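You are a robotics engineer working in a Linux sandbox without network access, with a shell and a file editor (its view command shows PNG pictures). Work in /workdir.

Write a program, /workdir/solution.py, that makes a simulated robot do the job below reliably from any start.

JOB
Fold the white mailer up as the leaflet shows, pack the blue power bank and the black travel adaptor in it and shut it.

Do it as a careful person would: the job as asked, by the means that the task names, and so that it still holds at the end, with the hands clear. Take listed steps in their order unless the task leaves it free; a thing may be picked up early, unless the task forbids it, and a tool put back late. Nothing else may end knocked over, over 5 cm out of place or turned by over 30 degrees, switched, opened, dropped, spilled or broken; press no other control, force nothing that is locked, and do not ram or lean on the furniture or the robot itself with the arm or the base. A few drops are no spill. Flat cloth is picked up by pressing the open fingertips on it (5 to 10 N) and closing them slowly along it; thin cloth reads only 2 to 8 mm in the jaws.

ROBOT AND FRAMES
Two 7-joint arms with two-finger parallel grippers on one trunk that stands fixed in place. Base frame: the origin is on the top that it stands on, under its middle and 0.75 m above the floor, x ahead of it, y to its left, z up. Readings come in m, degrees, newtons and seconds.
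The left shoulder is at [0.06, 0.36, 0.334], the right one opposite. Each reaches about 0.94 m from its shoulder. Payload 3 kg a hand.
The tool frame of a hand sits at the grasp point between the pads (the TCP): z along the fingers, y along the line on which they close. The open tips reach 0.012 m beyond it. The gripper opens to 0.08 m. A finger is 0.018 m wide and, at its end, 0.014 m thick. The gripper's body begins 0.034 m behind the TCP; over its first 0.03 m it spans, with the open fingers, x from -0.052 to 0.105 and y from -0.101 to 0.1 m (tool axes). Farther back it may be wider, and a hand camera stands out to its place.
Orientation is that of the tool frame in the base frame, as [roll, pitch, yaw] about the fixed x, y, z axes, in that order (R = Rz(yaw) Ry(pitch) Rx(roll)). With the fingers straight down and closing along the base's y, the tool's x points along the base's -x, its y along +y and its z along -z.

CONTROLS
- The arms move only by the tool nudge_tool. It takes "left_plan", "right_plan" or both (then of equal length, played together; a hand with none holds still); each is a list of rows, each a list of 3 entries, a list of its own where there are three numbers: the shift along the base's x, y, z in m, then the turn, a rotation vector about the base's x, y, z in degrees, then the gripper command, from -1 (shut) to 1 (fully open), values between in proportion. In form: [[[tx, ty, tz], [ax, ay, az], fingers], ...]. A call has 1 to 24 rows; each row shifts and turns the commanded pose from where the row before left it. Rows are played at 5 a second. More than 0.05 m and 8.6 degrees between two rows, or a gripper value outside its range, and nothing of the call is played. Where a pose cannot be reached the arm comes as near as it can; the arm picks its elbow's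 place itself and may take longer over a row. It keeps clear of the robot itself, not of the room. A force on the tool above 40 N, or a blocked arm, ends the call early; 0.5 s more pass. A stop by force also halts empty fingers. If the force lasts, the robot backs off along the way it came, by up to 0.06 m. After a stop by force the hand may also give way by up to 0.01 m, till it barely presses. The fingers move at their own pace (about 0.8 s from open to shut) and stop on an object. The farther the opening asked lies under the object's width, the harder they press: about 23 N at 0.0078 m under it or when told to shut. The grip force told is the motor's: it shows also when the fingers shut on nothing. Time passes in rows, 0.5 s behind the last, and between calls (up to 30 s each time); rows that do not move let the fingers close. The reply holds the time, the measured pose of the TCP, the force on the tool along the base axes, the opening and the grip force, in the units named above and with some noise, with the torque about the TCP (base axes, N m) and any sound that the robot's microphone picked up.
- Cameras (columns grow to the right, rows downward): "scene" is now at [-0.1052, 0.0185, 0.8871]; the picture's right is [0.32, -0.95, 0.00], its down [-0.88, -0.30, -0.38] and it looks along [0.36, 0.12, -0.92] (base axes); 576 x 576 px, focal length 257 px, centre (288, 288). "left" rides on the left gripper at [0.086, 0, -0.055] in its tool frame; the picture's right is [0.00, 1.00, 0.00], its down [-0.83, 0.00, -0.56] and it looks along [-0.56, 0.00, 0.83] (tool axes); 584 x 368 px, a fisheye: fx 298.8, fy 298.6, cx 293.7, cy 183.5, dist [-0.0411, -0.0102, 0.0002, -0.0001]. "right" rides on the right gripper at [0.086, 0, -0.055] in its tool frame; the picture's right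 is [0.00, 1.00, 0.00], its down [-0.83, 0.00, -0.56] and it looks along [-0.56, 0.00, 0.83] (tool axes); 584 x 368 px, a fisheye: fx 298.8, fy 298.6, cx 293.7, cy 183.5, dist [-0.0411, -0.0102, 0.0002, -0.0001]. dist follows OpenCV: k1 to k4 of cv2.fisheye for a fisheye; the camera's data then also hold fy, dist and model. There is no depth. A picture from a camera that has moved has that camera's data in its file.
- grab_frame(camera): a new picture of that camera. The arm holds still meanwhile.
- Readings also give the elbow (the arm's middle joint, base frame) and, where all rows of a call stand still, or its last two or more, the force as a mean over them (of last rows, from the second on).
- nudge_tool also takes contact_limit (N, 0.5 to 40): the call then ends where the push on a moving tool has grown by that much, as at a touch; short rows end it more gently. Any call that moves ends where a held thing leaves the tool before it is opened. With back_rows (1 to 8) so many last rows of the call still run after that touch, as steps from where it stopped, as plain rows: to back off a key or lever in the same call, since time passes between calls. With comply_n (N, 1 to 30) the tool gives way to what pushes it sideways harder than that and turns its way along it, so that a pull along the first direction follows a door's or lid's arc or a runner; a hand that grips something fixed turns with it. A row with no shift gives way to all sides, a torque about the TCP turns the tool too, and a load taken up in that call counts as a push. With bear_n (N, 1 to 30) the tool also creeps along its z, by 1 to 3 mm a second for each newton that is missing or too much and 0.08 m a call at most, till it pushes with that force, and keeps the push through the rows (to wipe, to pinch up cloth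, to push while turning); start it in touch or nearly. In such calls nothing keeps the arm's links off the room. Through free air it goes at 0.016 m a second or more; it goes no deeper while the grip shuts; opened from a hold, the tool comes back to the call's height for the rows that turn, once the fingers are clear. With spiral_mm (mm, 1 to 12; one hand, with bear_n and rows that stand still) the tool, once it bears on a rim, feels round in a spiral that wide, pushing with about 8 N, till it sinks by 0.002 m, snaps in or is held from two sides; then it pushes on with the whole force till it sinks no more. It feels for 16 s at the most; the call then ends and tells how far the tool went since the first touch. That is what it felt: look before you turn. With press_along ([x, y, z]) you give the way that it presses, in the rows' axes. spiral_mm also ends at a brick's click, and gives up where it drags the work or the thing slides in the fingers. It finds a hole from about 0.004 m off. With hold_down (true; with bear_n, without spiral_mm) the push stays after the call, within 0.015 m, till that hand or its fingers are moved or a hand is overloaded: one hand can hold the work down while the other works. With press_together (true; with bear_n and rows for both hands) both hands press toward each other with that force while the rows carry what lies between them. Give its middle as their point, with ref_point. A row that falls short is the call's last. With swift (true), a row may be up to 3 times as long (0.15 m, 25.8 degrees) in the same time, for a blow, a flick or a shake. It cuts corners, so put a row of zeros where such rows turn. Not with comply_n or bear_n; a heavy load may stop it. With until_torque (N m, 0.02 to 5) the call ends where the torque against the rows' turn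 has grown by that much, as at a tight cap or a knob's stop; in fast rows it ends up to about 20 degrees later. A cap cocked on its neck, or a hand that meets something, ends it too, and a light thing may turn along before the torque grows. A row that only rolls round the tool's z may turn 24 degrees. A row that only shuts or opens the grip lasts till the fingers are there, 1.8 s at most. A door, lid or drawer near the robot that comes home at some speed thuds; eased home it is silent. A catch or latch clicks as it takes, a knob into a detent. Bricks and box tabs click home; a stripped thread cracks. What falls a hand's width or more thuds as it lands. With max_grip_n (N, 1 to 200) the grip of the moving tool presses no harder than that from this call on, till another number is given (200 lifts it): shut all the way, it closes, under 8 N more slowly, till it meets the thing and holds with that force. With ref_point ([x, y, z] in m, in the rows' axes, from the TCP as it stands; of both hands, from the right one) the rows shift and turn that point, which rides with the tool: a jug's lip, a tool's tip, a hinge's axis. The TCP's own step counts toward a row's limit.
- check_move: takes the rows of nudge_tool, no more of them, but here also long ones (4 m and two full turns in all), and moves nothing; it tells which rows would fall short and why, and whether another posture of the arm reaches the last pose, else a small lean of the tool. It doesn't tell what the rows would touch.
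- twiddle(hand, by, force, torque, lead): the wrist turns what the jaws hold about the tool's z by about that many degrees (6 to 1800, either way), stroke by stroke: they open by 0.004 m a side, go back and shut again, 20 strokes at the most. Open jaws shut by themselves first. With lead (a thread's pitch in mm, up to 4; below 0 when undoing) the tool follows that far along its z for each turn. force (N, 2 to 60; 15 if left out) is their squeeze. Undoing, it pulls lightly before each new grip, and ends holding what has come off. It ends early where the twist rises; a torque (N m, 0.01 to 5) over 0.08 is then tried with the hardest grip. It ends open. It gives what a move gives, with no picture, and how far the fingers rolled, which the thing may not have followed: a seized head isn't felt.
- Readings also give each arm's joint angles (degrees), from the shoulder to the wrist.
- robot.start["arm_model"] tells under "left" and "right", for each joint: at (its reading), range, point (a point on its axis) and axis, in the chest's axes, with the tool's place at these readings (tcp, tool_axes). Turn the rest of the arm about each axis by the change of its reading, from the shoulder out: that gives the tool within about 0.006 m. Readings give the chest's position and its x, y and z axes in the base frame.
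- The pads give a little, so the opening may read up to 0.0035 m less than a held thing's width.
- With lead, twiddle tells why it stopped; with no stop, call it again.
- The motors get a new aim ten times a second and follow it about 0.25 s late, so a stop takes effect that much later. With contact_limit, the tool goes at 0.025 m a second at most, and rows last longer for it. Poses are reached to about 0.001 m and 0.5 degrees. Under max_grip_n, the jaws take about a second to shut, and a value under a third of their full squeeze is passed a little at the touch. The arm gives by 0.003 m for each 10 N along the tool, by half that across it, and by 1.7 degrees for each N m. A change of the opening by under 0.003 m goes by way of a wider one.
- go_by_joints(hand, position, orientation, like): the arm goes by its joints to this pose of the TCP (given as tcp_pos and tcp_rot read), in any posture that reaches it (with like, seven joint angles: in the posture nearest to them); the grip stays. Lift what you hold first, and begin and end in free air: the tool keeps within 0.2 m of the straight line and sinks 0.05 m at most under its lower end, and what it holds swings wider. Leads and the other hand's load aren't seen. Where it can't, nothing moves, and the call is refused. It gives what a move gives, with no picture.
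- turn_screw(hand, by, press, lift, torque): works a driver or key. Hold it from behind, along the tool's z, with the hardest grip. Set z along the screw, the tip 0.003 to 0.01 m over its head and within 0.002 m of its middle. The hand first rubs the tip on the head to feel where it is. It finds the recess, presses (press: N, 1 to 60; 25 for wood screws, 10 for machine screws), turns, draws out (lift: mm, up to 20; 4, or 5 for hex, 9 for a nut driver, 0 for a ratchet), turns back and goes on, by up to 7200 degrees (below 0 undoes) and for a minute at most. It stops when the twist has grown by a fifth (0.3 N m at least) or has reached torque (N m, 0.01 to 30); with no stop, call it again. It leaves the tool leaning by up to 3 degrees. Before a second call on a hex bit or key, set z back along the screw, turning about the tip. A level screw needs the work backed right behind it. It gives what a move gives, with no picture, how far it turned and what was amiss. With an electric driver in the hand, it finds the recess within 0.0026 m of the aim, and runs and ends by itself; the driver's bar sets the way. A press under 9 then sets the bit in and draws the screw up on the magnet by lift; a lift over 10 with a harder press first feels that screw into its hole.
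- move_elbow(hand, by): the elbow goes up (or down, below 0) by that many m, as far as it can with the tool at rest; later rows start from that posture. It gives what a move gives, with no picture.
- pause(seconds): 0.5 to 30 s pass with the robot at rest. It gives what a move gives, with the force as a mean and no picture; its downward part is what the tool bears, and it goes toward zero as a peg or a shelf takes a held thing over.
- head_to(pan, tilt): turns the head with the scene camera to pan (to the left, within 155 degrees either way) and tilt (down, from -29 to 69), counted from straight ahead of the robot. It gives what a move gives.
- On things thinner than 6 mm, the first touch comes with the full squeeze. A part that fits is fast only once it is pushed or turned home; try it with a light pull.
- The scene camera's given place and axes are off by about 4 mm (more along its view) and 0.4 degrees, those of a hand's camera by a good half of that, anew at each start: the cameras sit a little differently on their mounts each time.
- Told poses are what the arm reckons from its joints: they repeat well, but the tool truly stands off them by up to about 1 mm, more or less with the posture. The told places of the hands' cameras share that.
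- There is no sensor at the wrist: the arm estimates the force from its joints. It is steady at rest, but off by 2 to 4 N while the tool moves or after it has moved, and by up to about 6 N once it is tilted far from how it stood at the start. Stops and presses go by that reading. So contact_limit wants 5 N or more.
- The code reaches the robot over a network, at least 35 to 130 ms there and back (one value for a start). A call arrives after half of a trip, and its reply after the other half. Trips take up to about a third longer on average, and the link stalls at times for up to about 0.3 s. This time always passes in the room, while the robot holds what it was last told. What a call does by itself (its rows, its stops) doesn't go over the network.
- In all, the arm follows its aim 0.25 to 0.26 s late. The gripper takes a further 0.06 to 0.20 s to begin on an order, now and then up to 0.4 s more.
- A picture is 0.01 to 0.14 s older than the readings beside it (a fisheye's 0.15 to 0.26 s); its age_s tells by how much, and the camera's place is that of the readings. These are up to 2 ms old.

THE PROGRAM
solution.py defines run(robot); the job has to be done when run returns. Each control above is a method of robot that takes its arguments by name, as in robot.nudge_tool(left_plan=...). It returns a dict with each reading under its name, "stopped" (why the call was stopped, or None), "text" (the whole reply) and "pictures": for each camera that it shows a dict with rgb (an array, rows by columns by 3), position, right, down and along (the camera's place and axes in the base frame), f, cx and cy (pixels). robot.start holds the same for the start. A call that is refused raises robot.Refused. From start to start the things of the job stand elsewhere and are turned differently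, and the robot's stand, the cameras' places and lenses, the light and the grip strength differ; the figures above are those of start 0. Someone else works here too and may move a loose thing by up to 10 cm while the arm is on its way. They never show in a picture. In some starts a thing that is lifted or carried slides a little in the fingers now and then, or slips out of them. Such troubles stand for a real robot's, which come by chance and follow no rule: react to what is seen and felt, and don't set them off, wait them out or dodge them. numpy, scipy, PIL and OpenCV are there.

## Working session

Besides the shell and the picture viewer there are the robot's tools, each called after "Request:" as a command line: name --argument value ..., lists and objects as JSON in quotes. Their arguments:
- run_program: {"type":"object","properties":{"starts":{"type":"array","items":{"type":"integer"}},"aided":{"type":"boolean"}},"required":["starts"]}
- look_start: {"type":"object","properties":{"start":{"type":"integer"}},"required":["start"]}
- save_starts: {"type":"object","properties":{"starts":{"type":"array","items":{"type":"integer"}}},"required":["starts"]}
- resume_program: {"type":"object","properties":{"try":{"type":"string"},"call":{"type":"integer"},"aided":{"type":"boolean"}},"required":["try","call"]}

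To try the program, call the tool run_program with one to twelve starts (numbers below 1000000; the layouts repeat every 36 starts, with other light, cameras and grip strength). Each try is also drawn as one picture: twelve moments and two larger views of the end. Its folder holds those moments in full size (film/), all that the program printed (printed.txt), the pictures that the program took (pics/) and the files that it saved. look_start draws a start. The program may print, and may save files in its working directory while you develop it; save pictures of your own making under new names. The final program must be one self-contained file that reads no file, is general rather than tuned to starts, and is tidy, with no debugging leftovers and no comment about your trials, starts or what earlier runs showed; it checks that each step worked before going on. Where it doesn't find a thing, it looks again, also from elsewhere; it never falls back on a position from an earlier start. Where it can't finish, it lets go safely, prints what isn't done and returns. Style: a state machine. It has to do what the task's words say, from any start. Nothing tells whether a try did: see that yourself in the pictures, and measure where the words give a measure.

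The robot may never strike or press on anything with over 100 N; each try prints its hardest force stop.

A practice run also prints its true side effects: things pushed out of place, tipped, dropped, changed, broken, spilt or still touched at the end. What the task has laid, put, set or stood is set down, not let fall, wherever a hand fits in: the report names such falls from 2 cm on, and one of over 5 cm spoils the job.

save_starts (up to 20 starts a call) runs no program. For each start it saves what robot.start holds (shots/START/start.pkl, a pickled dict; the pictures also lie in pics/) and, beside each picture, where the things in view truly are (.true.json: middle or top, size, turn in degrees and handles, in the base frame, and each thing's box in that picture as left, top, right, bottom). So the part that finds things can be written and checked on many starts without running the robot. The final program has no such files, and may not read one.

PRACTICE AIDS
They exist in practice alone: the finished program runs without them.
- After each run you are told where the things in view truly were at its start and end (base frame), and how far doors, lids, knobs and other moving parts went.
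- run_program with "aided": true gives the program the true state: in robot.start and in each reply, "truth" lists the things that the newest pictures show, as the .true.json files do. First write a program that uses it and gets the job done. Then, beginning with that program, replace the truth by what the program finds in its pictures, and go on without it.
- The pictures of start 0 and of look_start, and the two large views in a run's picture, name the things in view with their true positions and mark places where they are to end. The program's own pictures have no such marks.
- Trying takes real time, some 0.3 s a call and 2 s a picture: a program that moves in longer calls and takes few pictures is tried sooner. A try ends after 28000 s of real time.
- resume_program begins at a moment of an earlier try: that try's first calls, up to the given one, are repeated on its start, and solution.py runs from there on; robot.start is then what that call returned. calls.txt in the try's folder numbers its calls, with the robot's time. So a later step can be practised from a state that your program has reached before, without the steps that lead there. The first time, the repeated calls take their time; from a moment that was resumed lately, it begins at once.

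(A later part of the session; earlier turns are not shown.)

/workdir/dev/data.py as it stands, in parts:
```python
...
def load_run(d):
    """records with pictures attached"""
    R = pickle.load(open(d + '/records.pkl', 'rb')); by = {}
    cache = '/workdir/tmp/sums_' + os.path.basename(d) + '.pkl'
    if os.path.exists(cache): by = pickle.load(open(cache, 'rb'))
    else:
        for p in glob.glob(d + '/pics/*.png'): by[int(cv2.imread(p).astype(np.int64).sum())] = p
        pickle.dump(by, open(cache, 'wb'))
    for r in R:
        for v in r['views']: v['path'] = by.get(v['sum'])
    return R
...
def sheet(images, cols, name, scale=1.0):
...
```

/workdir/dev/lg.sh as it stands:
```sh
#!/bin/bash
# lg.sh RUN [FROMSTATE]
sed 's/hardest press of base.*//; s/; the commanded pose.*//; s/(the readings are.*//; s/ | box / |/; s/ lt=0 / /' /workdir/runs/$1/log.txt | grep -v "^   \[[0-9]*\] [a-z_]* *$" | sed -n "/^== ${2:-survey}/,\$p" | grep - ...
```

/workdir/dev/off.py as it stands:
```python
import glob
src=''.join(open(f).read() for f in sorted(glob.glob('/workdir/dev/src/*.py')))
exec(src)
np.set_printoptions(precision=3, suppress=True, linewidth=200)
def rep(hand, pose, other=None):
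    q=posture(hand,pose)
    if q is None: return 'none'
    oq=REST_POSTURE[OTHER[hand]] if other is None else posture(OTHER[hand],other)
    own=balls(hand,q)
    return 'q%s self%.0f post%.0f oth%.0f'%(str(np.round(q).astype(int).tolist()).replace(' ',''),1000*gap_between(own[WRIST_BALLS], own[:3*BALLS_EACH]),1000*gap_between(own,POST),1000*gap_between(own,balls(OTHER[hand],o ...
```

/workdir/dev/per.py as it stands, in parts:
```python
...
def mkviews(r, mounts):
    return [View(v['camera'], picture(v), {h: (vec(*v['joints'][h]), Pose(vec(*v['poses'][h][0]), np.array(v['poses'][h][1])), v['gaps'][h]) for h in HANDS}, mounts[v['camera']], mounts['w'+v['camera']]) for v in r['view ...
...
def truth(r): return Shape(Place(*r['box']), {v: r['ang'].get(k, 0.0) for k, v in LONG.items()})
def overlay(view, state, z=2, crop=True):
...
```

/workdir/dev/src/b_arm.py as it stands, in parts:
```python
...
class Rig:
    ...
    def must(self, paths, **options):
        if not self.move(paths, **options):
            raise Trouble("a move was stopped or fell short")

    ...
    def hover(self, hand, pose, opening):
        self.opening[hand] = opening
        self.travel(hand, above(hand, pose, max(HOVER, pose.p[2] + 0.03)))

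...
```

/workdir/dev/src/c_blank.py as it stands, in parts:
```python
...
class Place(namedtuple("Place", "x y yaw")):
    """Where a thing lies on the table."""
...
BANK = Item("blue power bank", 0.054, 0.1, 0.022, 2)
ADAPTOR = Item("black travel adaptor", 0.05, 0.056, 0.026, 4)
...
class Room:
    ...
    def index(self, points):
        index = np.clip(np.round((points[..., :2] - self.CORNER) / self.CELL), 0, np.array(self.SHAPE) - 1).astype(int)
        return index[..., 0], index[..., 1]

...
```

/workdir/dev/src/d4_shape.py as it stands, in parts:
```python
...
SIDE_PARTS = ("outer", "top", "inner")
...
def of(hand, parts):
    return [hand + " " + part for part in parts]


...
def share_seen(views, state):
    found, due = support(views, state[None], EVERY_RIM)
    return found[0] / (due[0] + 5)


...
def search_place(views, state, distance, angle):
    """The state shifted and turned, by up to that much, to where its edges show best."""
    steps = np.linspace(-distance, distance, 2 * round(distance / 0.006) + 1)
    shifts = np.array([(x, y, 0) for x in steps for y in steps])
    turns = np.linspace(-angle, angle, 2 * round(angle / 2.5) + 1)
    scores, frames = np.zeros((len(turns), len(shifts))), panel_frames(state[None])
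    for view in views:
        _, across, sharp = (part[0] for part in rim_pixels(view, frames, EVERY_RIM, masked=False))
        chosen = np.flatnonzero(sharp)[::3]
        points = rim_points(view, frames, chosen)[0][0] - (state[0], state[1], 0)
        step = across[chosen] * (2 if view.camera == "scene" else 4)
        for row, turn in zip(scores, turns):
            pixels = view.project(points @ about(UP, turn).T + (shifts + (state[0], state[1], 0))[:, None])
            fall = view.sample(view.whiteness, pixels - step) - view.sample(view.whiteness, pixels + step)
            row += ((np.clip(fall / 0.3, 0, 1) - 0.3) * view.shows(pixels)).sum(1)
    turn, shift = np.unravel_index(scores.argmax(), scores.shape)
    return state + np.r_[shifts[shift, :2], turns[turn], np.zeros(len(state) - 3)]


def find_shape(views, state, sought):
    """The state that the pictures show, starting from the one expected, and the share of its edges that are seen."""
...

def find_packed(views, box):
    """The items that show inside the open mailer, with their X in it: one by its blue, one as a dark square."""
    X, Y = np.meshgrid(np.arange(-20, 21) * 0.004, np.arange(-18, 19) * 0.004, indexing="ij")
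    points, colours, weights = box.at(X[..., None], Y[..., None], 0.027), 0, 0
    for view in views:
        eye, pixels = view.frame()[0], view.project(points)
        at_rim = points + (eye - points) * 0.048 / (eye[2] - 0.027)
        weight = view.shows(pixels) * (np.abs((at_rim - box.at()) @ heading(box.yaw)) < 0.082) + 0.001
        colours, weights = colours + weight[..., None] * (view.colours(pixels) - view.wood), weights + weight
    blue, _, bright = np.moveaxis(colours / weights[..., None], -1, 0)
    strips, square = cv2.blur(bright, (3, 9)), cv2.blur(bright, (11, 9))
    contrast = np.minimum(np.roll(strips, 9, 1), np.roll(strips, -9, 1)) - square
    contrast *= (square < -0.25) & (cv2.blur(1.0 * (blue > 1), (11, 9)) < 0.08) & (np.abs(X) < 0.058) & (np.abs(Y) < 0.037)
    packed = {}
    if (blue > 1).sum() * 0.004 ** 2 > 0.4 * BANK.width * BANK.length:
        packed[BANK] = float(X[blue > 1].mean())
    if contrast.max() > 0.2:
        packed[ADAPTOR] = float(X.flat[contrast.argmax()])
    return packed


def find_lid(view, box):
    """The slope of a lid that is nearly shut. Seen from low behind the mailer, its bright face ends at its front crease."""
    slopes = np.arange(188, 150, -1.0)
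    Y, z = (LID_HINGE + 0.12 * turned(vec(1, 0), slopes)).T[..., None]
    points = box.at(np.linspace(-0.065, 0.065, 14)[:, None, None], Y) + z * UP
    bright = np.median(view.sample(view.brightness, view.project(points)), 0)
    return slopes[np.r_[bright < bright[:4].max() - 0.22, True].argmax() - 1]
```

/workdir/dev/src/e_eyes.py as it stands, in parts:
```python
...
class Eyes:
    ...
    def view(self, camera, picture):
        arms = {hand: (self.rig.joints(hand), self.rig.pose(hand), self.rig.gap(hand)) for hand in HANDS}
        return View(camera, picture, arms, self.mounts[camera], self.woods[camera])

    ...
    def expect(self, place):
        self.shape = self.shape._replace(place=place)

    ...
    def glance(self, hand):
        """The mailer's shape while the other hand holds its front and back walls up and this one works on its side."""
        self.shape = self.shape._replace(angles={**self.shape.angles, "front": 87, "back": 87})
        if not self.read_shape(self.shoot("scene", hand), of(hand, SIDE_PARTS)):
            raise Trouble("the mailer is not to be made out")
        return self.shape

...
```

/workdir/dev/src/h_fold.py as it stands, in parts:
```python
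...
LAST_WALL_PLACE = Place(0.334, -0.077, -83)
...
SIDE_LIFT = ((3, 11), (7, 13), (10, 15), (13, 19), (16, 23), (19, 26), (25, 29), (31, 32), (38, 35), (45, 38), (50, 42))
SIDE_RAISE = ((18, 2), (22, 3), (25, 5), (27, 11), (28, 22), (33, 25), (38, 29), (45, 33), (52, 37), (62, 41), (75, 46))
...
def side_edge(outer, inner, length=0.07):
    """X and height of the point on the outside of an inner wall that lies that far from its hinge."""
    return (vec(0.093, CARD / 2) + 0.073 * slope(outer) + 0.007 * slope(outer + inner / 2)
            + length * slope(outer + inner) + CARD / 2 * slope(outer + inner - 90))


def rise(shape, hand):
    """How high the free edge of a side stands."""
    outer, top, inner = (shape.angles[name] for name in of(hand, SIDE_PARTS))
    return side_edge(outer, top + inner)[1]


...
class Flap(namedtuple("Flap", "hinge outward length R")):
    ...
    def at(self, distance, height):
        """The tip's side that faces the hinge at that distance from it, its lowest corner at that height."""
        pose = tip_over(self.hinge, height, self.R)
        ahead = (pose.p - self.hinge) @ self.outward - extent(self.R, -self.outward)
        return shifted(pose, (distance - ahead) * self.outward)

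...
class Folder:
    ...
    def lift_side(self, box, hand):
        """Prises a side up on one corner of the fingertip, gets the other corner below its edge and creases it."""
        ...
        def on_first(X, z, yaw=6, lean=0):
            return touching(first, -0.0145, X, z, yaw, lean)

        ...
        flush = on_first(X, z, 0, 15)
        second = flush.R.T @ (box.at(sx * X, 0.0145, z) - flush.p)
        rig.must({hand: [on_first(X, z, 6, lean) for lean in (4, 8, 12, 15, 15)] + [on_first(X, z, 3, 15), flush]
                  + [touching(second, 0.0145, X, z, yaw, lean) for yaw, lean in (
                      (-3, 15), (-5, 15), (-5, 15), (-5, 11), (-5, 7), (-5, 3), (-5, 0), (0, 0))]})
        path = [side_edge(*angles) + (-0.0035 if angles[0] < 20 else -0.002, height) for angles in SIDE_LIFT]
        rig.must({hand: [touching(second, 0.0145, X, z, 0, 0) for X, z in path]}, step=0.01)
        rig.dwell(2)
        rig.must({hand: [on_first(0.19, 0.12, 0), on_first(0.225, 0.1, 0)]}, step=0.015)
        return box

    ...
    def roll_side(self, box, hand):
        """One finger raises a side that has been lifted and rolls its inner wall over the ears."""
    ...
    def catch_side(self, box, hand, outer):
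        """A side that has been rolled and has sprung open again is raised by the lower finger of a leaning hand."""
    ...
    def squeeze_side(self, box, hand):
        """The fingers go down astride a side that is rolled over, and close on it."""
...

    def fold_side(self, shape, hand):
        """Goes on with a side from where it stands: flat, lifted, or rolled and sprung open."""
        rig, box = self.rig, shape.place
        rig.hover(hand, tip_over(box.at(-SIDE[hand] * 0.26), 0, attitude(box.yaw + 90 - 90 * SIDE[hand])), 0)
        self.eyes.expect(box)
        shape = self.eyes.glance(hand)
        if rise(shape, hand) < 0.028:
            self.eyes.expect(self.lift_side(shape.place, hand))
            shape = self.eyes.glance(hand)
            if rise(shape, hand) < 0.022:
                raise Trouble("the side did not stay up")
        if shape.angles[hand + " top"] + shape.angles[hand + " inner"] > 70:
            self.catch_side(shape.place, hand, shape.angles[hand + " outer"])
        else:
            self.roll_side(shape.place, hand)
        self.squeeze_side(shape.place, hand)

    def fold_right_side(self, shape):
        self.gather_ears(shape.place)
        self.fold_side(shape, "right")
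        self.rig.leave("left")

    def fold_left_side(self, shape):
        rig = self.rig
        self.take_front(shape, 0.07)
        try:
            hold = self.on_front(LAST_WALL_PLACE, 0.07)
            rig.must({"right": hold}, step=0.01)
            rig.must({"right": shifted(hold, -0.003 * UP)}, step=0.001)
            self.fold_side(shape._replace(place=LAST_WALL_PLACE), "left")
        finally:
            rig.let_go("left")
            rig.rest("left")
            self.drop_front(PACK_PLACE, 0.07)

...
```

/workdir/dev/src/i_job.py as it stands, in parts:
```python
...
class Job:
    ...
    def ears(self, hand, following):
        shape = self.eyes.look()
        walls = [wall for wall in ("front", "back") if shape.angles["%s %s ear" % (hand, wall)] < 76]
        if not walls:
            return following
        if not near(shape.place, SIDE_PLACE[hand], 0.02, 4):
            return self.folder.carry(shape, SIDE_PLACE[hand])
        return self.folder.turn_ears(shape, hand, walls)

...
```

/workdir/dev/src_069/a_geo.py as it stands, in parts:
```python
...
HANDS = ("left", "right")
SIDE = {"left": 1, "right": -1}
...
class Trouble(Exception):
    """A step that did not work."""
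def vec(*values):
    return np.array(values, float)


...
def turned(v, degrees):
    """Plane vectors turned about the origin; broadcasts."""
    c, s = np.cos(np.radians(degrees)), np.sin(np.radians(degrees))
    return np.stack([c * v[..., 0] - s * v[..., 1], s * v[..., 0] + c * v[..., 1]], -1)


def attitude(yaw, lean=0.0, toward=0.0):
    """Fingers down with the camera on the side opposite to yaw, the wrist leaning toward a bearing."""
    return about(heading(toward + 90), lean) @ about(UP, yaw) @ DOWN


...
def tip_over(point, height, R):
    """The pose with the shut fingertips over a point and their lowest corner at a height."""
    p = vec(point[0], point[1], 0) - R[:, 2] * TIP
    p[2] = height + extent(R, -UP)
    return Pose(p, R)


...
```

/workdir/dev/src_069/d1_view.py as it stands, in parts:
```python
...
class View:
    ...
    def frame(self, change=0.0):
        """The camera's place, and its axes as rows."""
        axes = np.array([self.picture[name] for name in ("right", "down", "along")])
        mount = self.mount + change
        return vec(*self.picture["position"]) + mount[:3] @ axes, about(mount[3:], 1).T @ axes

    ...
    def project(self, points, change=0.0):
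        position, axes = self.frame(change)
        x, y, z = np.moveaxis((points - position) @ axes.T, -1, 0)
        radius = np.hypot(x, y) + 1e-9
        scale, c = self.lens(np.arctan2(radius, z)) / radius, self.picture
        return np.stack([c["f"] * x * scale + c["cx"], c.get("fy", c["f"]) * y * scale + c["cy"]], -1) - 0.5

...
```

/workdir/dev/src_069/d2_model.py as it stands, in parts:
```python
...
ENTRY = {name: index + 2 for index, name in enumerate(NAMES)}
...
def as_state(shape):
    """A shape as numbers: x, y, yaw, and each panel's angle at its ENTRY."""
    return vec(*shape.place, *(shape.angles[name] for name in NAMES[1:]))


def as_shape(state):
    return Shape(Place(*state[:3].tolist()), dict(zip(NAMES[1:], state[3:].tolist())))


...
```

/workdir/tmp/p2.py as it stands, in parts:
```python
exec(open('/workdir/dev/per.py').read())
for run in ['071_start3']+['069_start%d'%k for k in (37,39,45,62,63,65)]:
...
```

View /workdir/tmp/a.png

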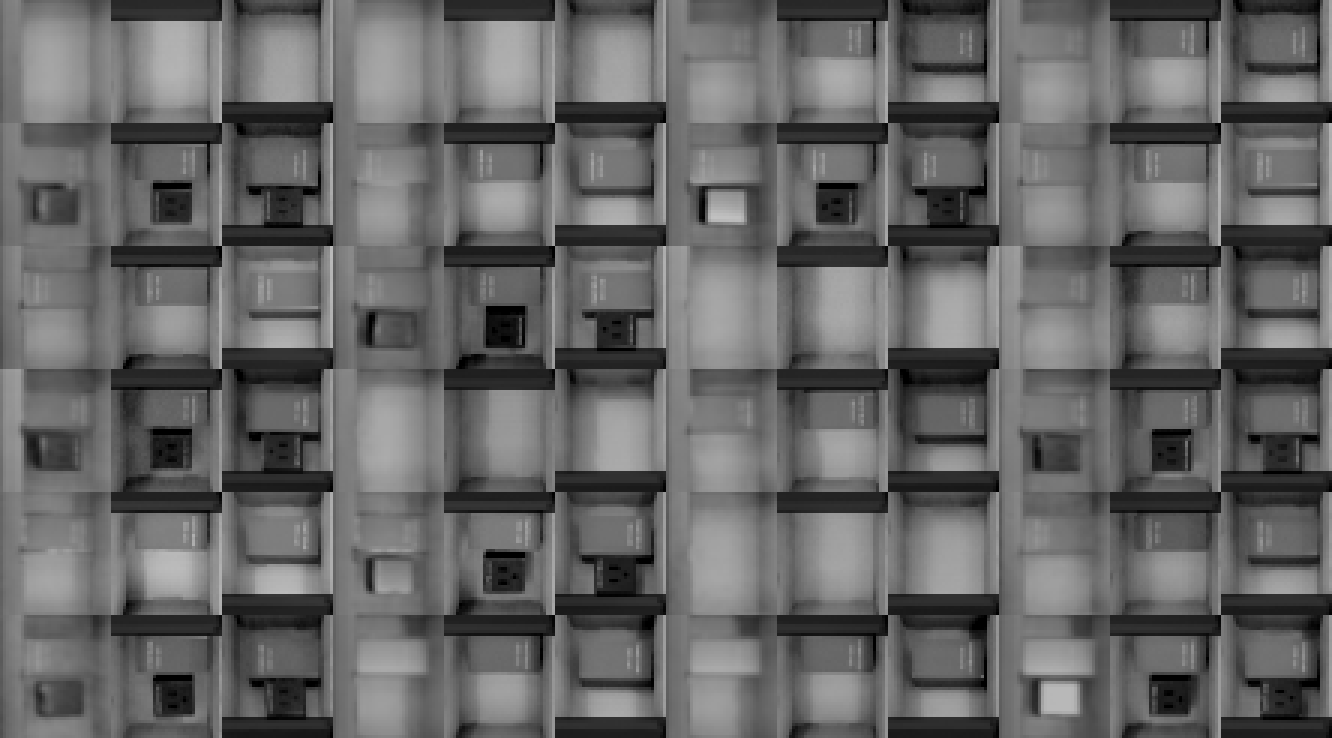

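```bash
cd /workdir; python3 - <<'E'
s=open('dev/src/d4_shape.py').read()
old=s[s.index("    strips, square = cv2.blur"):s.index("    return packed")]
new='''    free = (cv2.blur(1.0 * (blue > 1), (9, 9)) < 0.05) & (np.abs(X) < 0.054) & (np.abs(Y) < 0.034)
    darkness = -cv2.blur(bright, (9, 9)) * free
    packed = {}
    if (blue > 1).sum() * 0.004 ** 2 > 0.4 * BANK.width * BANK.length:
        packed[BANK] = float(X[blue > 1].mean())
    if darkness.max() > 0.62:
        packed[ADAPTOR] = float(X.flat[darkness.argmax()])
'''
s=s.replace(old,new)
s=s.replace('''    for view in views:
        eye, pixels = view.frame()[0], view.project(points)
        at_rim''','''    for view in (view for view in views if view.camera in HANDS):
        eye, pixels = view.frame()[0], view.project(points)
        at_rim''')
open('dev/src/d4_shape.py','w').write(s)
E
cat > tmp/p3.py <<'E'
exec(open('/workdir/dev/per.py').read())
code=src[src.index('def find_packed'):src.index('def find_lid')].replace('    return packed','    return packed, darkness.max(), (blue>1).sum()*16/5400'); exec(code)
for d in sorted(glob.glob('runs/06[0-9]_*')):
    if not os.path.exists(d+'/records.pkl'): continue
    for r in load_run(d):
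        if r['kind']=='shape' and 'mounts' in r and (r['state']=='pack'):
            V=mkviews(r,r['mounts']); box=Place(*r['box'])
            tr={k[:4]:np.round(turned(vec(*t['centre'][:2])-r['box'][:2],-r['box'][2]),3).tolist() for k,t in r['things'].items()}
            p,c,sq=find_packed(V,box); print(d[5:],r['n'],{k.name[:4]:round(v,3) for k,v in p.items()},'%.2f %.2f'%(c,sq),{k:v for k,v in tr.items() if abs(v[0])<0.1})
E
python3 tmp/p3.py; grep -h "SHAPE2\|PERR" runs/069_*/log.txt | cut -c1-190 | sed 's/ [lr][fb]e=[0-9-]*//g; s/ [lr]w=[0-9-]*//g' | awk 'NR<=90'
```

```text
068_start3 616 {} 0.30 0.00 {}
068_start3 639 {} 0.32 0.00 {}
068_start3 678 {'blue': -0.026} 0.19 0.92 {'blue': [-0.026, 0.004]}
068_start3 693 {'blue': -0.028} 0.19 0.94 {'blue': [-0.026, 0.004]}
068_start3 724 {'blue': -0.026, 'blac': 0.02} 0.92 0.95 {'blue': [-0.026, 0.005], 'blac': [0.03, 0.006]}
069_start36 557 {'blue': -0.026} 0.13 0.95 {'blue': [-0.026, 0.006]}
069_start36 581 {'blue': -0.026, 'blac': 0.02} 0.97 0.97 {'blue': [-0.026, 0.006], 'blac': [0.029, 0.006]}
069_start37 736 {'blue': -0.025} 0.22 0.93 {'blue': [-0.026, 0.008]}
069_start37 760 {'blue': -0.026} 0.25 0.94 {'blue': [-0.026, 0.008]}
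069_start37 784 {'blue': -0.024, 'blac': 0.032} 1.07 0.99 {'blue': [-0.027, 0.008], 'blac': [0.029, 0.008]}
069_start39 585 {} 0.44 0.00 {}
069_start39 609 {'blue': -0.028} 0.34 0.92 {'blue': [-0.026, 0.007]}
069_start39 632 {'blue': -0.027, 'blac': 0.02} 1.00 0.98 {'blue': [-0.026, 0.007], 'blac': [0.03, 0.007]}
069_start45 587 {} 0.50 0.00 {}
069_start45 611 {'blue': -0.025} 0.31 0.96 {'blue': [-0.025, 0.007]}
069_start45 636 {'blue': -0.024, 'blac': 0.024} 0.94 1.00 {'blue': [-0.026, 0.007], 'blac': [0.03, 0.007]}
069_start62 663 {'blue': -0.027} 0.17 0.98 {'blue': [-0.027, 0.007]}
069_start62 688 {'blue': -0.025, 'blac': 0.032} 0.98 1.04 {'blue': [-0.027, 0.007], 'blac': [0.029, 0.006]}
069_start63 570 {} 0.32 0.00 {}
069_start63 594 {'blue': -0.027} 0.24 0.93 {'blue': [-0.025, 0.007]}
069_start63 619 {'blue': -0.026, 'blac': 0.02} 1.03 0.96 {'blue': [-0.027, 0.007], 'blac': [0.03, 0.009]}
069_start65 575 {'blue': -0.027} 0.20 0.95 {'blue': [-0.027, 0.006]}
069_start65 598 {'blue': -0.026} 0.24 0.95 {'blue': [-0.027, 0.006]}
069_start65 622 {'blue': -0.026, 'blac': 0.02} 1.02 0.97 {'blue': [-0.027, 0.006], 'blac': [0.03, 0.005]}
[421] SHAPE2 0.91 err -0.0,-0.3,-0.1  t=758 | box 296,73,-89 B=85 F=84 L=-80 T=58
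[435] SHAPE2 0.89 err 0.4,-0.9,-0.1  t=786 | box 296,75,-89 B=85 F=84 L=-80 T=58 ro=21 rt=11
[484] SHAPE2 0.85 err 1.1,-0.2,0.1  t=858 | box 322,-56,-90 B=87 F=90 L=-80 T=58 ri=97 ro=90 rt=83
[500] SHAPE2 0.87 err 0.5,-0.2,-0.0  t=887 | box 323,-57,-90 B=86 F=90 L=-80 T=58 lo=28 lt=2 ri=97 ro=90 rt=83
  packed {'blue ': -0.027, 'black': -0.06} true {'blue ': -0.027} PERR
[559] SHAPE2 0.89 err 0.6,-0.8,-0.1  t=1018 | box 299,71,-89 B=84 F=84 L=-80 T=58
[573] SHAPE2 0.89 err -0.1,-2.1,0.1  t=1046 | box 299,73,-89 B=85 F=84 L=-80 T=58 ro=21 rt=10
[625] SHAPE2 0.94 err 0.7,-0.9,0.1  t=1125 | box 322,-57,-90 B=88 F=90 L=-79 T=58 ri=100 ro=90 rt=80
[639] SHAPE2 0.77 err 0.4,0.9,-0.7 lfe-6 lo-10 t=1152 | box 323,-58,-90 B=88 F=90 L=-79 T=58 lo=22 lt=10 ri=100 ro=90 rt=80
[667] SHAPE2 0.93 err -0.7,-0.2,-0.1  t=1186 | box 322,-55,-90 B=88 F=90 L=-79 T=58 lo=22 lt=10 ri=100 ro=90 rt=80
[445] SHAPE2 0.88 err 0.3,0.2,-0.1  t=825 | box 298,73,-88 B=86 F=84 L=-80 T=59
[459] SHAPE2 0.79 err 0.1,-1.3,0.2 F+5 rbe-5 t=854 | box 298,75,-88 B=86 F=84 L=-80 T=59 ro=21 rt=9
[507] SHAPE2 0.93 err 1.0,0.7,0.1  t=929 | box 322,-58,-90 B=87 F=90 L=-80 T=58 ri=100 ro=90 rt=79
[521] SHAPE2 0.90 err 0.4,1.7,0.0  t=956 | box 323,-58,-90 B=87 F=90 L=-80 T=58 lo=24 lt=8 ri=100 ro=90 rt=79
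[837] confirm False PERR t=1464 | box 284,-4,-88 B=91 F=89 L=91 T=88 li=100 lo=90 lt=80 ri=100 ro=90 rt=79
[858] confirm False PERR t=1497 | box 284,-4,-88 B=91 F=89 L=91 T=88 li=100 lo=90 lt=80 ri=100 ro=90 rt=79
[387] SHAPE2 0.92 err -0.2,-0.0,-0.4 lfe+6 t=707 | box 297,73,-89 B=85 F=83 L=-81 T=58
[401] SHAPE2 0.86 err -0.3,-0.7,0.1 lfe+6 t=736 | box 296,75,-88 B=85 F=84 L=-81 T=58 ro=21 rt=10
[453] SHAPE2 0.85 err 0.5,-0.6,0.1  t=820 | box 323,-57,-90 B=88 F=90 L=-81 T=58 ri=99 ro=90 rt=80
[469] SHAPE2 0.88 err -0.2,0.2,-0.0 lfe-6 t=851 | box 323,-57,-90 B=88 F=90 L=-81 T=58 lo=27 lt=5 ri=99 ro=90 rt=80
[526] SHAPE3 0.86 err 1.2,-0.4,0.1 lfe-85 lbe-80 PERR t=938 | box 279,-1,-90 B=87 F=90 L=-81 T=58 li=60 lo=51 lt=54 ri=99 ro=90 rt=80
[541] SHAPE2 0.79 err -0.5,0.0,0.2  t=956 | box 322,-56,-90 B=87 F=90 L=-81 T=58 li=60 lo=51 lt=54 ri=99 ro=90 rt=80
[585] SHAPE2 0.85 err -0.4,-0.9,0.1  t=1019 | box 322,-55,-90 B=87 F=90 L=-81 T=58 li=52 lo=47 lt=59 ri=99 ro=90 rt=80
[629] SHAPE2 0.86 err -1.5,2.3,-0.5 lo+5 t=1084 | box 322,-55,-90 B=87 F=90 L=-80 T=58 li=51 lo=45 lt=59 ri=99 ro=90 rt=80
[675] SHAPE2 0.83 err -1.3,0.9,-0.2 lo+6 t=1150 | box 322,-55,-90 B=87 F=90 L=-80 T=58 li=48 lo=45 lt=59 ri=99 ro=90 rt=80
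[721] SHAPE2 0.84 err -1.2,0.9,0.0 lo+6 t=1216 | box 323,-56,-90 B=87 F=90 L=-80 T=58 li=48 lo=45 lt=59 ri=99 ro=90 rt=80
[356] SHAPE2 0.85 err 1.1,-1.0,-0.1 rbe-5 t=615 | box 303,71,-86 B=85 F=84 L=-79 T=58
[370] SHAPE2 0.88 err 0.5,-2.0,0.1  t=642 | box 304,73,-85 B=85 F=84 L=-79 T=58 ro=25 rt=7
[425] SHAPE2 0.94 err 1.4,0.0,0.1  t=722 | box 323,-57,-90 B=86 F=89 L=-79 T=58 ri=100 ro=90 rt=80
[443] SHAPE2 0.95 err 1.7,-0.7,0.1  t=754 | box 322,-56,-90 B=86 F=90 L=-79 T=58 ri=100 ro=90 rt=80
[470] SHAPE2 0.92 err 2.3,-0.7,0.2  t=785 | box 322,-55,-90 B=86 F=90 L=-80 T=58 ri=100 ro=90 rt=80
[510] SHAPE2 0.94 err 2.0,-0.6,0.4  t=836 | box 322,-54,-90 B=86 F=90 L=-80 T=58 ri=100 ro=90 rt=80
[530] SHAPE2 0.77 err 1.2,2.1,-0.9 lfe-5 lo-10 t=870 | box 323,-54,-90 B=86 F=90 L=-80 T=58 lo=22 lt=10 ri=100 ro=90 rt=80
[295] SHAPE3 0.10 err 138.2,-42.0,0.0 F-25 L+14 PERR t=548 | box 157,2,-90 tilt(7, 0.01) B=7 F=26 L=9 T=56
[300] confirm False PERR t=558 | box 157,2,-90 tilt(7, 0.01) B=7 F=26 L=9 T=56
[326] SHAPE3 0.11 err 141.2,-43.9,-1.3 L-15 PERR t=607 | box 154,4,-89 tilt(7, 0.009) B=8 F=28 L=24 T=56
[331] confirm False PERR t=618 | box 154,4,-89 tilt(7, 0.009) B=8 F=28 L=24 T=56
[355] SHAPE3 0.83 err 0.3,-0.1,0.4 B+23 L-41 T+31 lbe-9 rbe-9 PERR t=663 | box 305,-39,-91 B=8 F=32 L=38 T=21
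[461] SHAPE2 0.84 err 0.5,-0.3,0.1  t=849 | box 298,73,-88 B=82 F=82 L=-79 T=58
[475] SHAPE2 0.87 err -0.3,-0.7,0.2  t=878 | box 297,75,-88 B=83 F=81 L=-79 T=58 ro=23 rt=9
[533] SHAPE2 0.80 err 0.2,-0.7,-0.1 F+6 t=967 | box 302,73,-85 B=82 F=82 L=-80 T=57 ri=69 ro=50 rt=42
[595] SHAPE2 0.76 err 2.0,-0.5,0.2 F+14 B+29 L-10 T+8 PERR t=1061 | box 289,73,-86 B=62 F=74 L=-79 T=57 ri=68 ro=49 rt=43
[663] SHAPE3 0.76 err 0.3,-0.2,0.1 ro+39 PERR t=1159 | box 295,75,-90 B=60 F=74 L=-79 T=57 ri=55 ro=17 rt=34
[679] SHAPE2 0.77 err -0.5,-0.6,0.1 F+14 B+29 L-10 T+8 rbe-6 rw+7 PERR t=1182 | box 289,75,-87 B=60 F=74 L=-78 T=57 ri=55 ro=17 rt=34
[742] SHAPE2 0.72 err 0.5,-0.7,0.1 F+9 B+26 L-11 T+8 rbe-6 PERR t=1275 | box 282,74,-84 B=60 F=74 L=-78 T=57 ri=69 ro=12 rt=43
[249] SHAPE3 0.14 err -553.5,-263.6,33.4 F-59 PERR t=445 | box 849,220,-122 tilt(168, -0.668) B=64 F=69 L=-76 T=58
[257] SHAPE3 0.64 err 107.1,127.8,-13.8 F+20 B+23 L+85 T-5 lfe+91 lbe+91 lo+90 ro+13 PERR t=454 | box 849,220,-122 tilt(168, -0.668) B=64 F=69 L=-76 T=58
[264] SHAPE3 0.61 err 115.6,121.5,-17.5 F+20 B+23 L+82 lfe+91 rfe+68 lbe+91 rbe+37 lo+90 ro+10 PERR t=462 | box 849,220,-122 tilt(168, -0.668) B=64 F=69 L=-76 T=58
[271] SHAPE3 0.23 err 0.0,0.0,0.0  PERR t=470 | box 849,220,-122 tilt(168, -0.668) B=64 F=69 L=-76 T=58
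[278] SHAPE3 0.23 err 0.0,0.0,0.0  PERR t=479 | box 849,220,-122 tilt(168, -0.668) B=64 F=69 L=-76 T=58
[350] SHAPE2 0.88 err 0.3,-0.2,-0.0  t=624 | box 297,74,-90 B=86 F=83 L=-80 T=58
[364] SHAPE2 0.89 err -0.2,-0.5,0.0  t=652 | box 297,76,-89 B=86 F=82 L=-80 T=58 ro=22 rt=9
[414] SHAPE3 0.91 err 0.3,0.4,-0.0 rfe-51 rbe-52 PERR t=729 | box 303,77,-90 B=70 F=75 L=-80 T=58 ri=65 ro=51 rt=45
[430] SHAPE2 0.87 err -1.3,-1.0,0.3 F+13 t=749 | box 311,77,-91 B=89 F=75 L=-81 T=58 ri=65 ro=51 rt=45
[496] SHAPE3 0.86 err -0.3,0.7,-0.1 ro+38 PERR t=843 | box 299,75,-90 B=68 F=75 L=-79 T=58 ri=54 ro=12 rt=38
[512] SHAPE2 0.77 err -0.2,-0.2,0.1 F+7 B+7 T-5 t=863 | box 307,75,-89 B=70 F=75 L=-80 T=58 ri=54 ro=12 rt=38
[575] SHAPE2 0.89 err -0.9,-1.8,0.4 rbe-5 t=954 | box 314,75,-90 B=89 F=74 L=-81 T=58 ri=66 ro=12 rt=46
[624] SHAPE2 0.78 err 0.1,-1.7,-0.1 F+8 B+17 L-6 t=1018 | box 297,74,-90 B=68 F=75 L=-80 T=58 ri=66 ro=12 rt=46
[638] SHAPE2 0.93 err 0.1,-0.6,0.0 F+12 B+8 T-8 t=1048 | box 297,74,-90 B=68 F=75 L=-80 T=58 ri=66 ro=12 rt=46
[502] SHAPE2 0.87 err 0.4,0.8,-0.1  t=917 | box 296,74,-90 B=87 F=83 L=-82 T=58
[516] SHAPE2 0.93 err -0.1,0.5,0.1 lfe-6 t=945 | box 296,76,-90 B=87 F=84 L=-82 T=58 ro=22 rt=9
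[562] SHAPE2 0.87 err 0.6,0.3,0.4  t=1016 | box 323,-59,-90 B=88 F=90 L=-82 T=58 ri=99 ro=90 rt=80
[576] SHAPE2 0.74 err 0.9,1.4,-0.3 lo-12 t=1043 | box 323,-58,-90 B=88 F=90 L=-82 T=58 lo=23 lt=8 ri=99 ro=90 rt=80
[604] SHAPE2 0.87 err -0.0,0.6,-0.1  t=1077 | box 322,-56,-90 B=88 F=90 L=-82 T=58 lo=23 lt=8 ri=99 ro=90 rt=80
  packed {'blue ': -0.028, 'black': -0.06} true {'blue ': -0.027} PERR
[344] SHAPE2 0.85 err 1.3,-0.5,-0.1 rbe-5 t=592 | box 304,72,-86 B=86 F=85 L=-80 T=58
[358] SHAPE2 0.73 err 1.3,-3.9,1.3 L+5 ro-10 t=619 | box 304,73,-85 B=86 F=85 L=-80 T=58 ro=22 rt=10
[407] SHAPE2 0.92 err 1.4,0.2,-0.2  t=691 | box 321,-57,-90 B=87 F=90 L=-80 T=58 ri=99 ro=90 rt=80
[425] SHAPE2 0.94 err 0.7,0.5,-0.0  t=722 | box 323,-57,-90 B=87 F=90 L=-80 T=58 lo=5 lt=9 ri=99 ro=90 rt=80
[452] SHAPE2 0.91 err 1.4,0.6,-0.1  t=753 | box 322,-55,-90 B=87 F=90 L=-80 T=58 lo=5 lt=9 ri=99 ro=90 rt=80
[492] SHAPE2 0.92 err 1.5,0.4,-0.1  t=804 | box 322,-56,-90 B=87 F=90 L=-80 T=58 lo=7 lt=12 ri=99 ro=90 rt=80
[510] SHAPE2 0.82 err 0.4,1.0,-0.1 lfe-5 lbe-5 t=835 | box 322,-55,-90 B=86 F=90 L=-80 T=58 lo=24 lt=13 ri=99 ro=90 rt=80
[703] confirm False PERR t=1140 | box 271,-2,-90 B=87 F=90 L=96 T=84 li=99 lo=90 lt=80 ri=99 ro=90 rt=80
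[808] confirm False PERR t=1298 | box 271,-2,-90 B=87 F=90 L=96 T=84 li=99 lo=90 lt=80 ri=99 ro=90 rt=80
[444] SHAPE2 0.91 err 0.6,-0.0,-0.3  t=795 | box 299,73,-88 B=88 F=86 L=-82 T=59
[458] SHAPE2 0.86 err -0.1,-0.9,-0.1  t=823 | box 298,75,-88 B=89 F=87 L=-82 T=59 ro=21 rt=9
[502] SHAPE2 0.84 err 0.9,-0.5,-0.0  t=888 | box 323,-57,-90 B=88 F=90 L=-82 T=58 ri=99 ro=90 rt=80
[518] SHAPE2 0.87 err 0.4,-0.2,-0.0 lfe-5 t=918 | box 323,-57,-90 B=88 F=90 L=-82 T=58 lo=24 lt=9 ri=99 ro=90 rt=80
  packed {'black': -0.06} true {} PERR
  packed {'blue ': -0.027, 'black': -0.06} true {'blue ': -0.027} PERR
  packed {'blue ': -0.027, 'black': -0.06} true {'blue ': -0.027} PERR
```

```bash
cd /workdir; sed -i 's/if darkness.max() > 0.62:/if darkness.max() > 0.7:/' dev/src/d4_shape.py; cat > tmp/p4.py <<'E'
exec(open('/workdir/dev/per.py').read())
ims=[]
for run,n in ((37,639),(62,576),(63,358),(45,530)):
    r=[r for r in load_run('runs/069_start%d'%run) if r['kind']=='shape' and r['n']==n][0]
    V=mkviews(r,r['mounts']); T=as_state(truth(r)); h=V[1].camera
    est,sh=find_shape(V,r['before'],[x for x in r['sought'] if x not in r['fast']])
    g=lambda s:(np.round([s[ENTRY[x]] for x in of(h,SIDE_PARTS)]),round(rise(as_shape(s),h),3),round(share_seen(V,s),2))
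    print(run,g(T),g(est),np.round(1000*(r['before']-T)[:3]))
    for st in (T,est):
        im=overlay(V[1],st,2); ims.append(im[:520,:800])
sheet(ims,2,'a')
E
python3 tmp/p4.py
```

```text
37 (array([22., 10.,  1.]), np.float64(0.068), np.float64(0.88)) (array([12., 26., 18.]), np.float64(0.077), np.float64(0.77)) [  0.   1. 440.]
62 (array([23.,  8.,  1.]), np.float64(0.07), np.float64(0.87)) (array([12., 26., 18.]), np.float64(0.077), np.float64(0.74)) [  0.   0. 697.]
63 (array([22., 10.,  1.]), np.float64(0.069), np.float64(0.88)) (array([13., 23., 15.]), np.float64(0.074), np.float64(0.73)) [   2.   -2. -111.]
45 (array([22., 10.,  1.]), np.float64(0.069), np.float64(0.88)) (array([13., 25., 18.]), np.float64(0.078), np.float64(0.77)) [ 2.  0. 66.]
```

View /workdir/tmp/a.png

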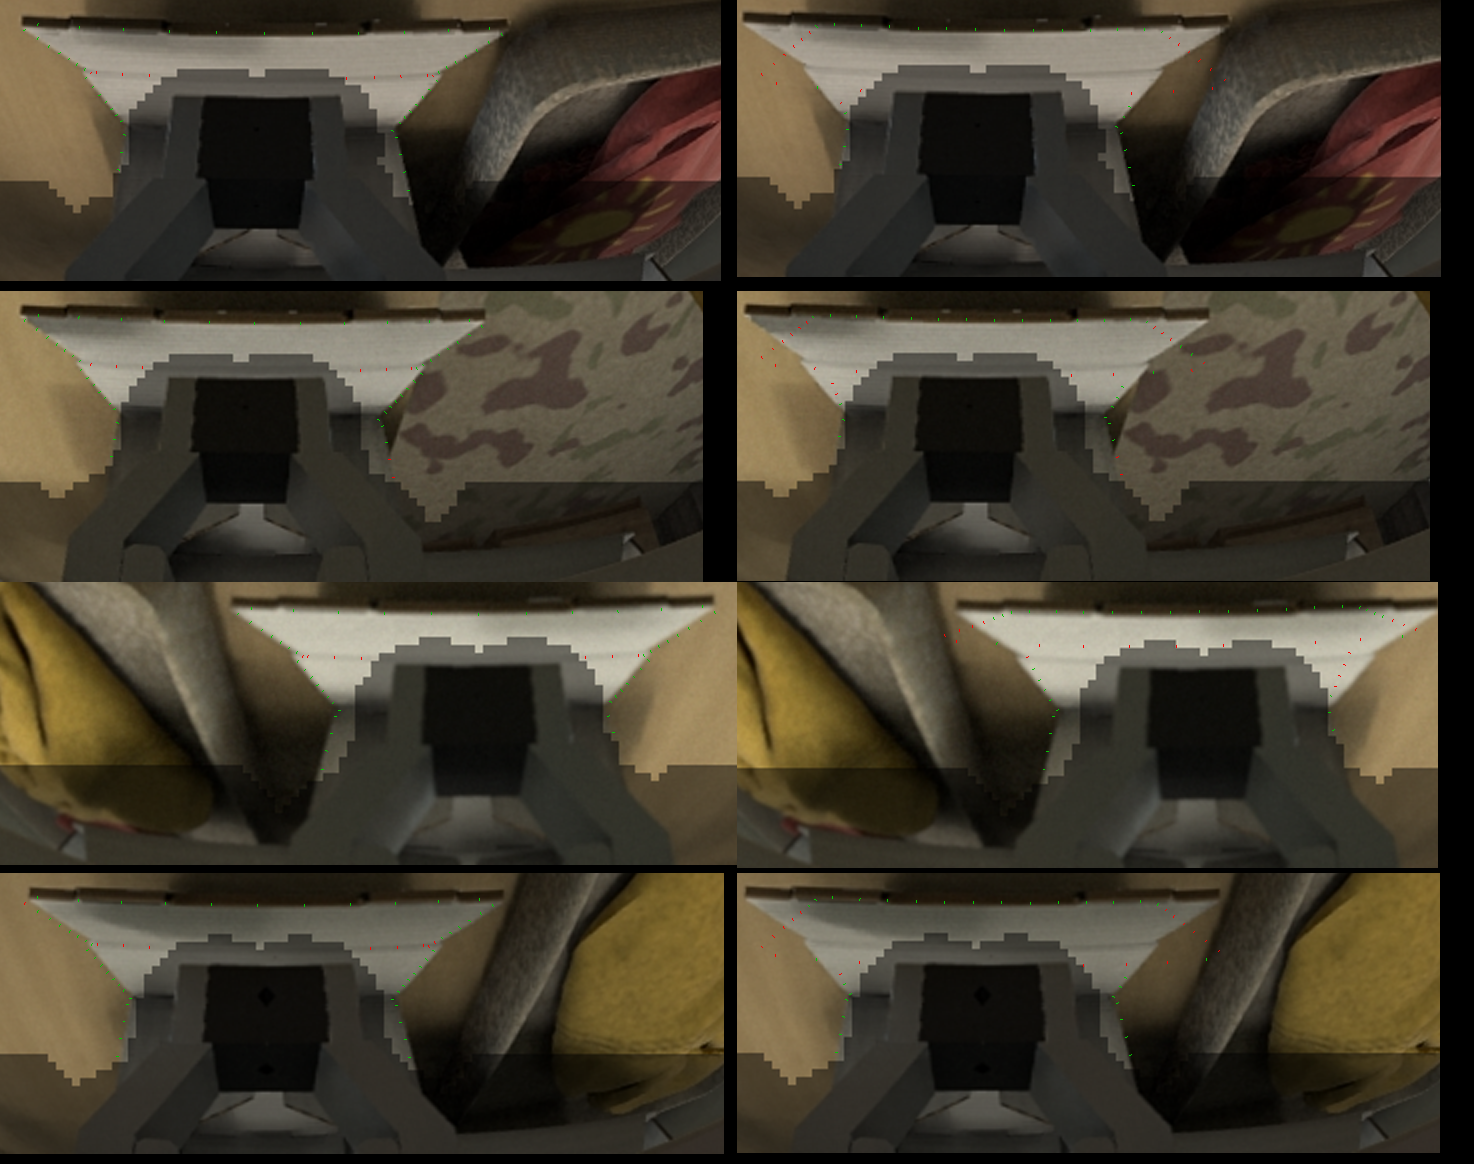

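```bash
cd /workdir; python3 - <<'E'
s=open('dev/src/h_fold.py').read()
old=s[s.index("    def fold_side(self, shape, hand):"):s.index("    def fold_right_side")]
new='''    def look_at_side(self, box, hand):
        self.rig.hover(hand, tip_over(box.at(-SIDE[hand] * 0.26), 0, attitude(box.yaw + 90 - 90 * SIDE[hand])), 0)
        self.eyes.expect(box)
        return self.eyes.glance(hand)

    def fold_side(self, box, hand):
        """Goes on with a side from where it stands: flat, lifted, or rolled and sprung open."""
        shape = self.look_at_side(box, hand)
        for _ in range(2):
            if rise(shape, hand) < 0.035:
                shape = self.look_at_side(self.lift_side(shape.place, hand), hand)
        outer, top, inner = (shape.angles[name] for name in of(hand, SIDE_PARTS))
        if rise(shape, hand) < 0.028:
            raise Trouble("the side did not stay up")
        if outer > 30 and top + inner > 70:
            self.catch_side(shape.place, hand, outer)
        else:
            self.roll_side(shape.place, hand)
        self.squeeze_side(shape.place, hand)

'''
s=s.replace(old,new)
s=s.replace('self.fold_side(shape, "right")','self.fold_side(shape.place, "right")').replace('self.fold_side(shape._replace(place=LAST_WALL_PLACE), "left")','self.fold_side(LAST_WALL_PLACE, "left")')
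s=s.replace("rig.must({hand: [on_first(0.19, 0.12, 0), on_first(0.225, 0.1, 0)]}, step=0.015)","rig.must({hand: [on_first(0.19, 0.125, 0), on_first(0.24, 0.18, 0)]}, step=0.015)")
open('dev/src/h_fold.py','w').write(s)
s=open('dev/src/i_job.py').read()
s=s.replace('''        if not walls:
            return following
''','''        if not walls:
            self.eyes.fast += of(hand, ("front ear", "back ear"))
            return following
''')
open('dev/src/i_job.py','w').write(s)
E
python3 - <<'E'
exec(open('/workdir/dev/off.py').read())
for a in ((0,0),(5,9),(7,12),(22,11),(10,15),(13,10)): print(a, side_edge(*a))
print([side_edge(*a).round(3).tolist() for a in SIDE_LIFT[-3:]], [side_edge(*a).round(3).tolist() for a in SIDE_RAISE[:5]])
E
dev/lg.sh 069_start63 left_side 170 | sed 's/ r[a-z]*=[0-9-]*//g; s/ l[fbw]e*=[0-9-]*//g' | head -40; ls shots | tr '\n' ' '; ls shots/2 shots/2/pics
```

```text
(0, 0) [0.243 0.   ]
(5, 9) [0.241 0.024]
(7, 12) [0.239 0.033]
(22, 11) [0.226 0.069]
(10, 15) [0.236 0.045]
(13, 10) [0.236 0.046]
[[0.176, 0.119], [0.158, 0.129], [0.141, 0.134]] [[0.235, 0.049], [0.231, 0.06], [0.227, 0.069], [0.22, 0.08], [0.209, 0.093]]
[407] SHAPE2 0.92 err 1.4,0.2,-0.2  t=691 |321,-57,-90 B=87 F=90 L=-80 T=58
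   [411] nudge_tool stopped in row 11 (left hand): the force on the tool changed by as much as was asked
   [415] nudge_tool stopped in row 5 (left hand): the force on the tool passed its limit at 40 N 
   [417] nudge_tool stopped in row 4 (left hand): the force on the tool passed its limit at 40 N 
[422]   lift_side t=721 |323,-57,-90 B=87 F=90 lo=5 lt=9
[425] SHAPE2 0.94 err 0.7,0.5,-0.0  t=722 |323,-57,-90 B=87 F=90 L=-80 T=58 lo=5 lt=9
[431] TROUBLE the side did not stay up @left_side:2178>fold_left_side:1960>fold_side:1945 t=732 | l [420,360,260] F[1,0,1] g0 q[0,-28,0,158,0,50,0] | r [218,-70,200] F[-2
[438] SHAPE3 0.91 err 1.9,-0.3,0.3  t=737 |280,-1,-90 B=87 F=90 L=-80 T=58 lo=5 lt=9
[452] SHAPE2 0.91 err 1.4,0.6,-0.1  t=753 |322,-55,-90 B=87 F=90 L=-80 T=58 lo=5 lt=9
   [456] nudge_tool stopped in row 12 (left hand): the force on the tool changed by as much as was asked
   [460] nudge_tool stopped in row 5 (left hand): the force on the tool passed its limit at 40 N 
   [462] nudge_tool stopped in row 4 (left hand): the force on the tool passed its limit at 40 N 
   [464] nudge_tool stopped in row 7 (left hand): the force on the tool passed its limit at 40 N 
[471] TROUBLE a move was stopped or fell short @left_side:2178>fold_left_side:1960>fold_side:1937>lift_side:1868>must:2247>must:285 t=782 | l [420,360,260] F[0,0,0] g0 q[
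[478] SHAPE3 0.91 err 2.2,-0.2,0.4  t=788 |279,1,-90 B=87 F=90 L=-80 T=58 lo=7 lt=12
[492] SHAPE2 0.92 err 1.5,0.4,-0.1  t=804 |322,-56,-90 B=87 F=90 L=-80 T=58 lo=7 lt=12
   [496] nudge_tool stopped in row 14 (left hand): the force on the tool changed by as much as was asked
   [500] nudge_tool stopped in row 10 (left hand): the force on the tool passed its limit at 40 N 
   [502] nudge_tool stopped in row 2 (left hand): the force on the tool passed its limit at 40 N 
[507]   lift_side t=834 |322,-55,-90 B=86 F=90 lo=24 lt=13
[510] SHAPE2 0.82 err 0.4,1.0,-0.1 lfe-5 lbe-5 t=835 |322,-55,-90 B=86 F=90 L=-80 T=58 lo=24 lt=13
   [526] nudge_tool stopped in row 4 (left hand): the held thing left the tool
   [533] nudge_tool  heard: click, click
[536]   roll_side t=879 |322,-55,-90 B=86 F=90 li=99 lo=90 lt=80
[547] SHAPE3 0.91 err 2.2,0.1,0.1  t=891 |279,1,-90 B=86 F=90 L=-80 T=58 li=99 lo=90 lt=80
  packed {} true {} 
  item blue  0.066,0.624,69 err 1.7,-0.7,0.0 
[561]   set_down t=918 |279,1,-90 B=86 L=-80 T=58
  item blue  0.181,0.721,162 err 1.1,-0.3,-0.5 
[563]   pack t=919 |279,1,-90 B=86 L=-80 T=58
[570] SHAPE3 0.91 err 2.2,-0.1,0.1  t=926 |279,1,-90 B=86 F=90 L=-80 T=58 li=99 lo=90 lt=80
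  packed {} true {} 
  item blue  0.182,0.723,162 err 2.0,1.6,-0.5 
   [584] nudge_tool stopped in row 10 (left hand): the force on the tool changed by as much as was asked
[587]   pack t=962 |279,1,-90 B=86 F=90 L=-80 T=58 li=99 lt=80
[594] SHAPE3 0.90 err 2.2,-0.1,0.1  t=969 |279,1,-90 B=86 F=90 L=-80 T=58 li=99 lo=90 lt=80
  packed {'blue ': -0.027} true {'blue ': -0.025} 
  item black 0.343,0.623,130 err 3.5,1.6,-2.5 
   [608] nudge_tool stopped in row 9 (left hand): the force on the tool changed by as much as was asked
[612]   pack t=1004 |279,-2,-90 B=86 F=90 L=-80 li=99 lo=90 lt=80
0 1 10 11 12 13 14 15 16 17 18 19 2 20 21 22 23 24 25 26 27 28 29 3 30 31 32 33 34 35 4 5 6 7 8 9 shots/2:
pics
start.pkl

shots/2/pics:
000_left.json
000_left.png
000_left.true.json
000_right.json
000_right.png
000_right.true.json
000_scene.json
000_scene.png
000_scene.true.json
```

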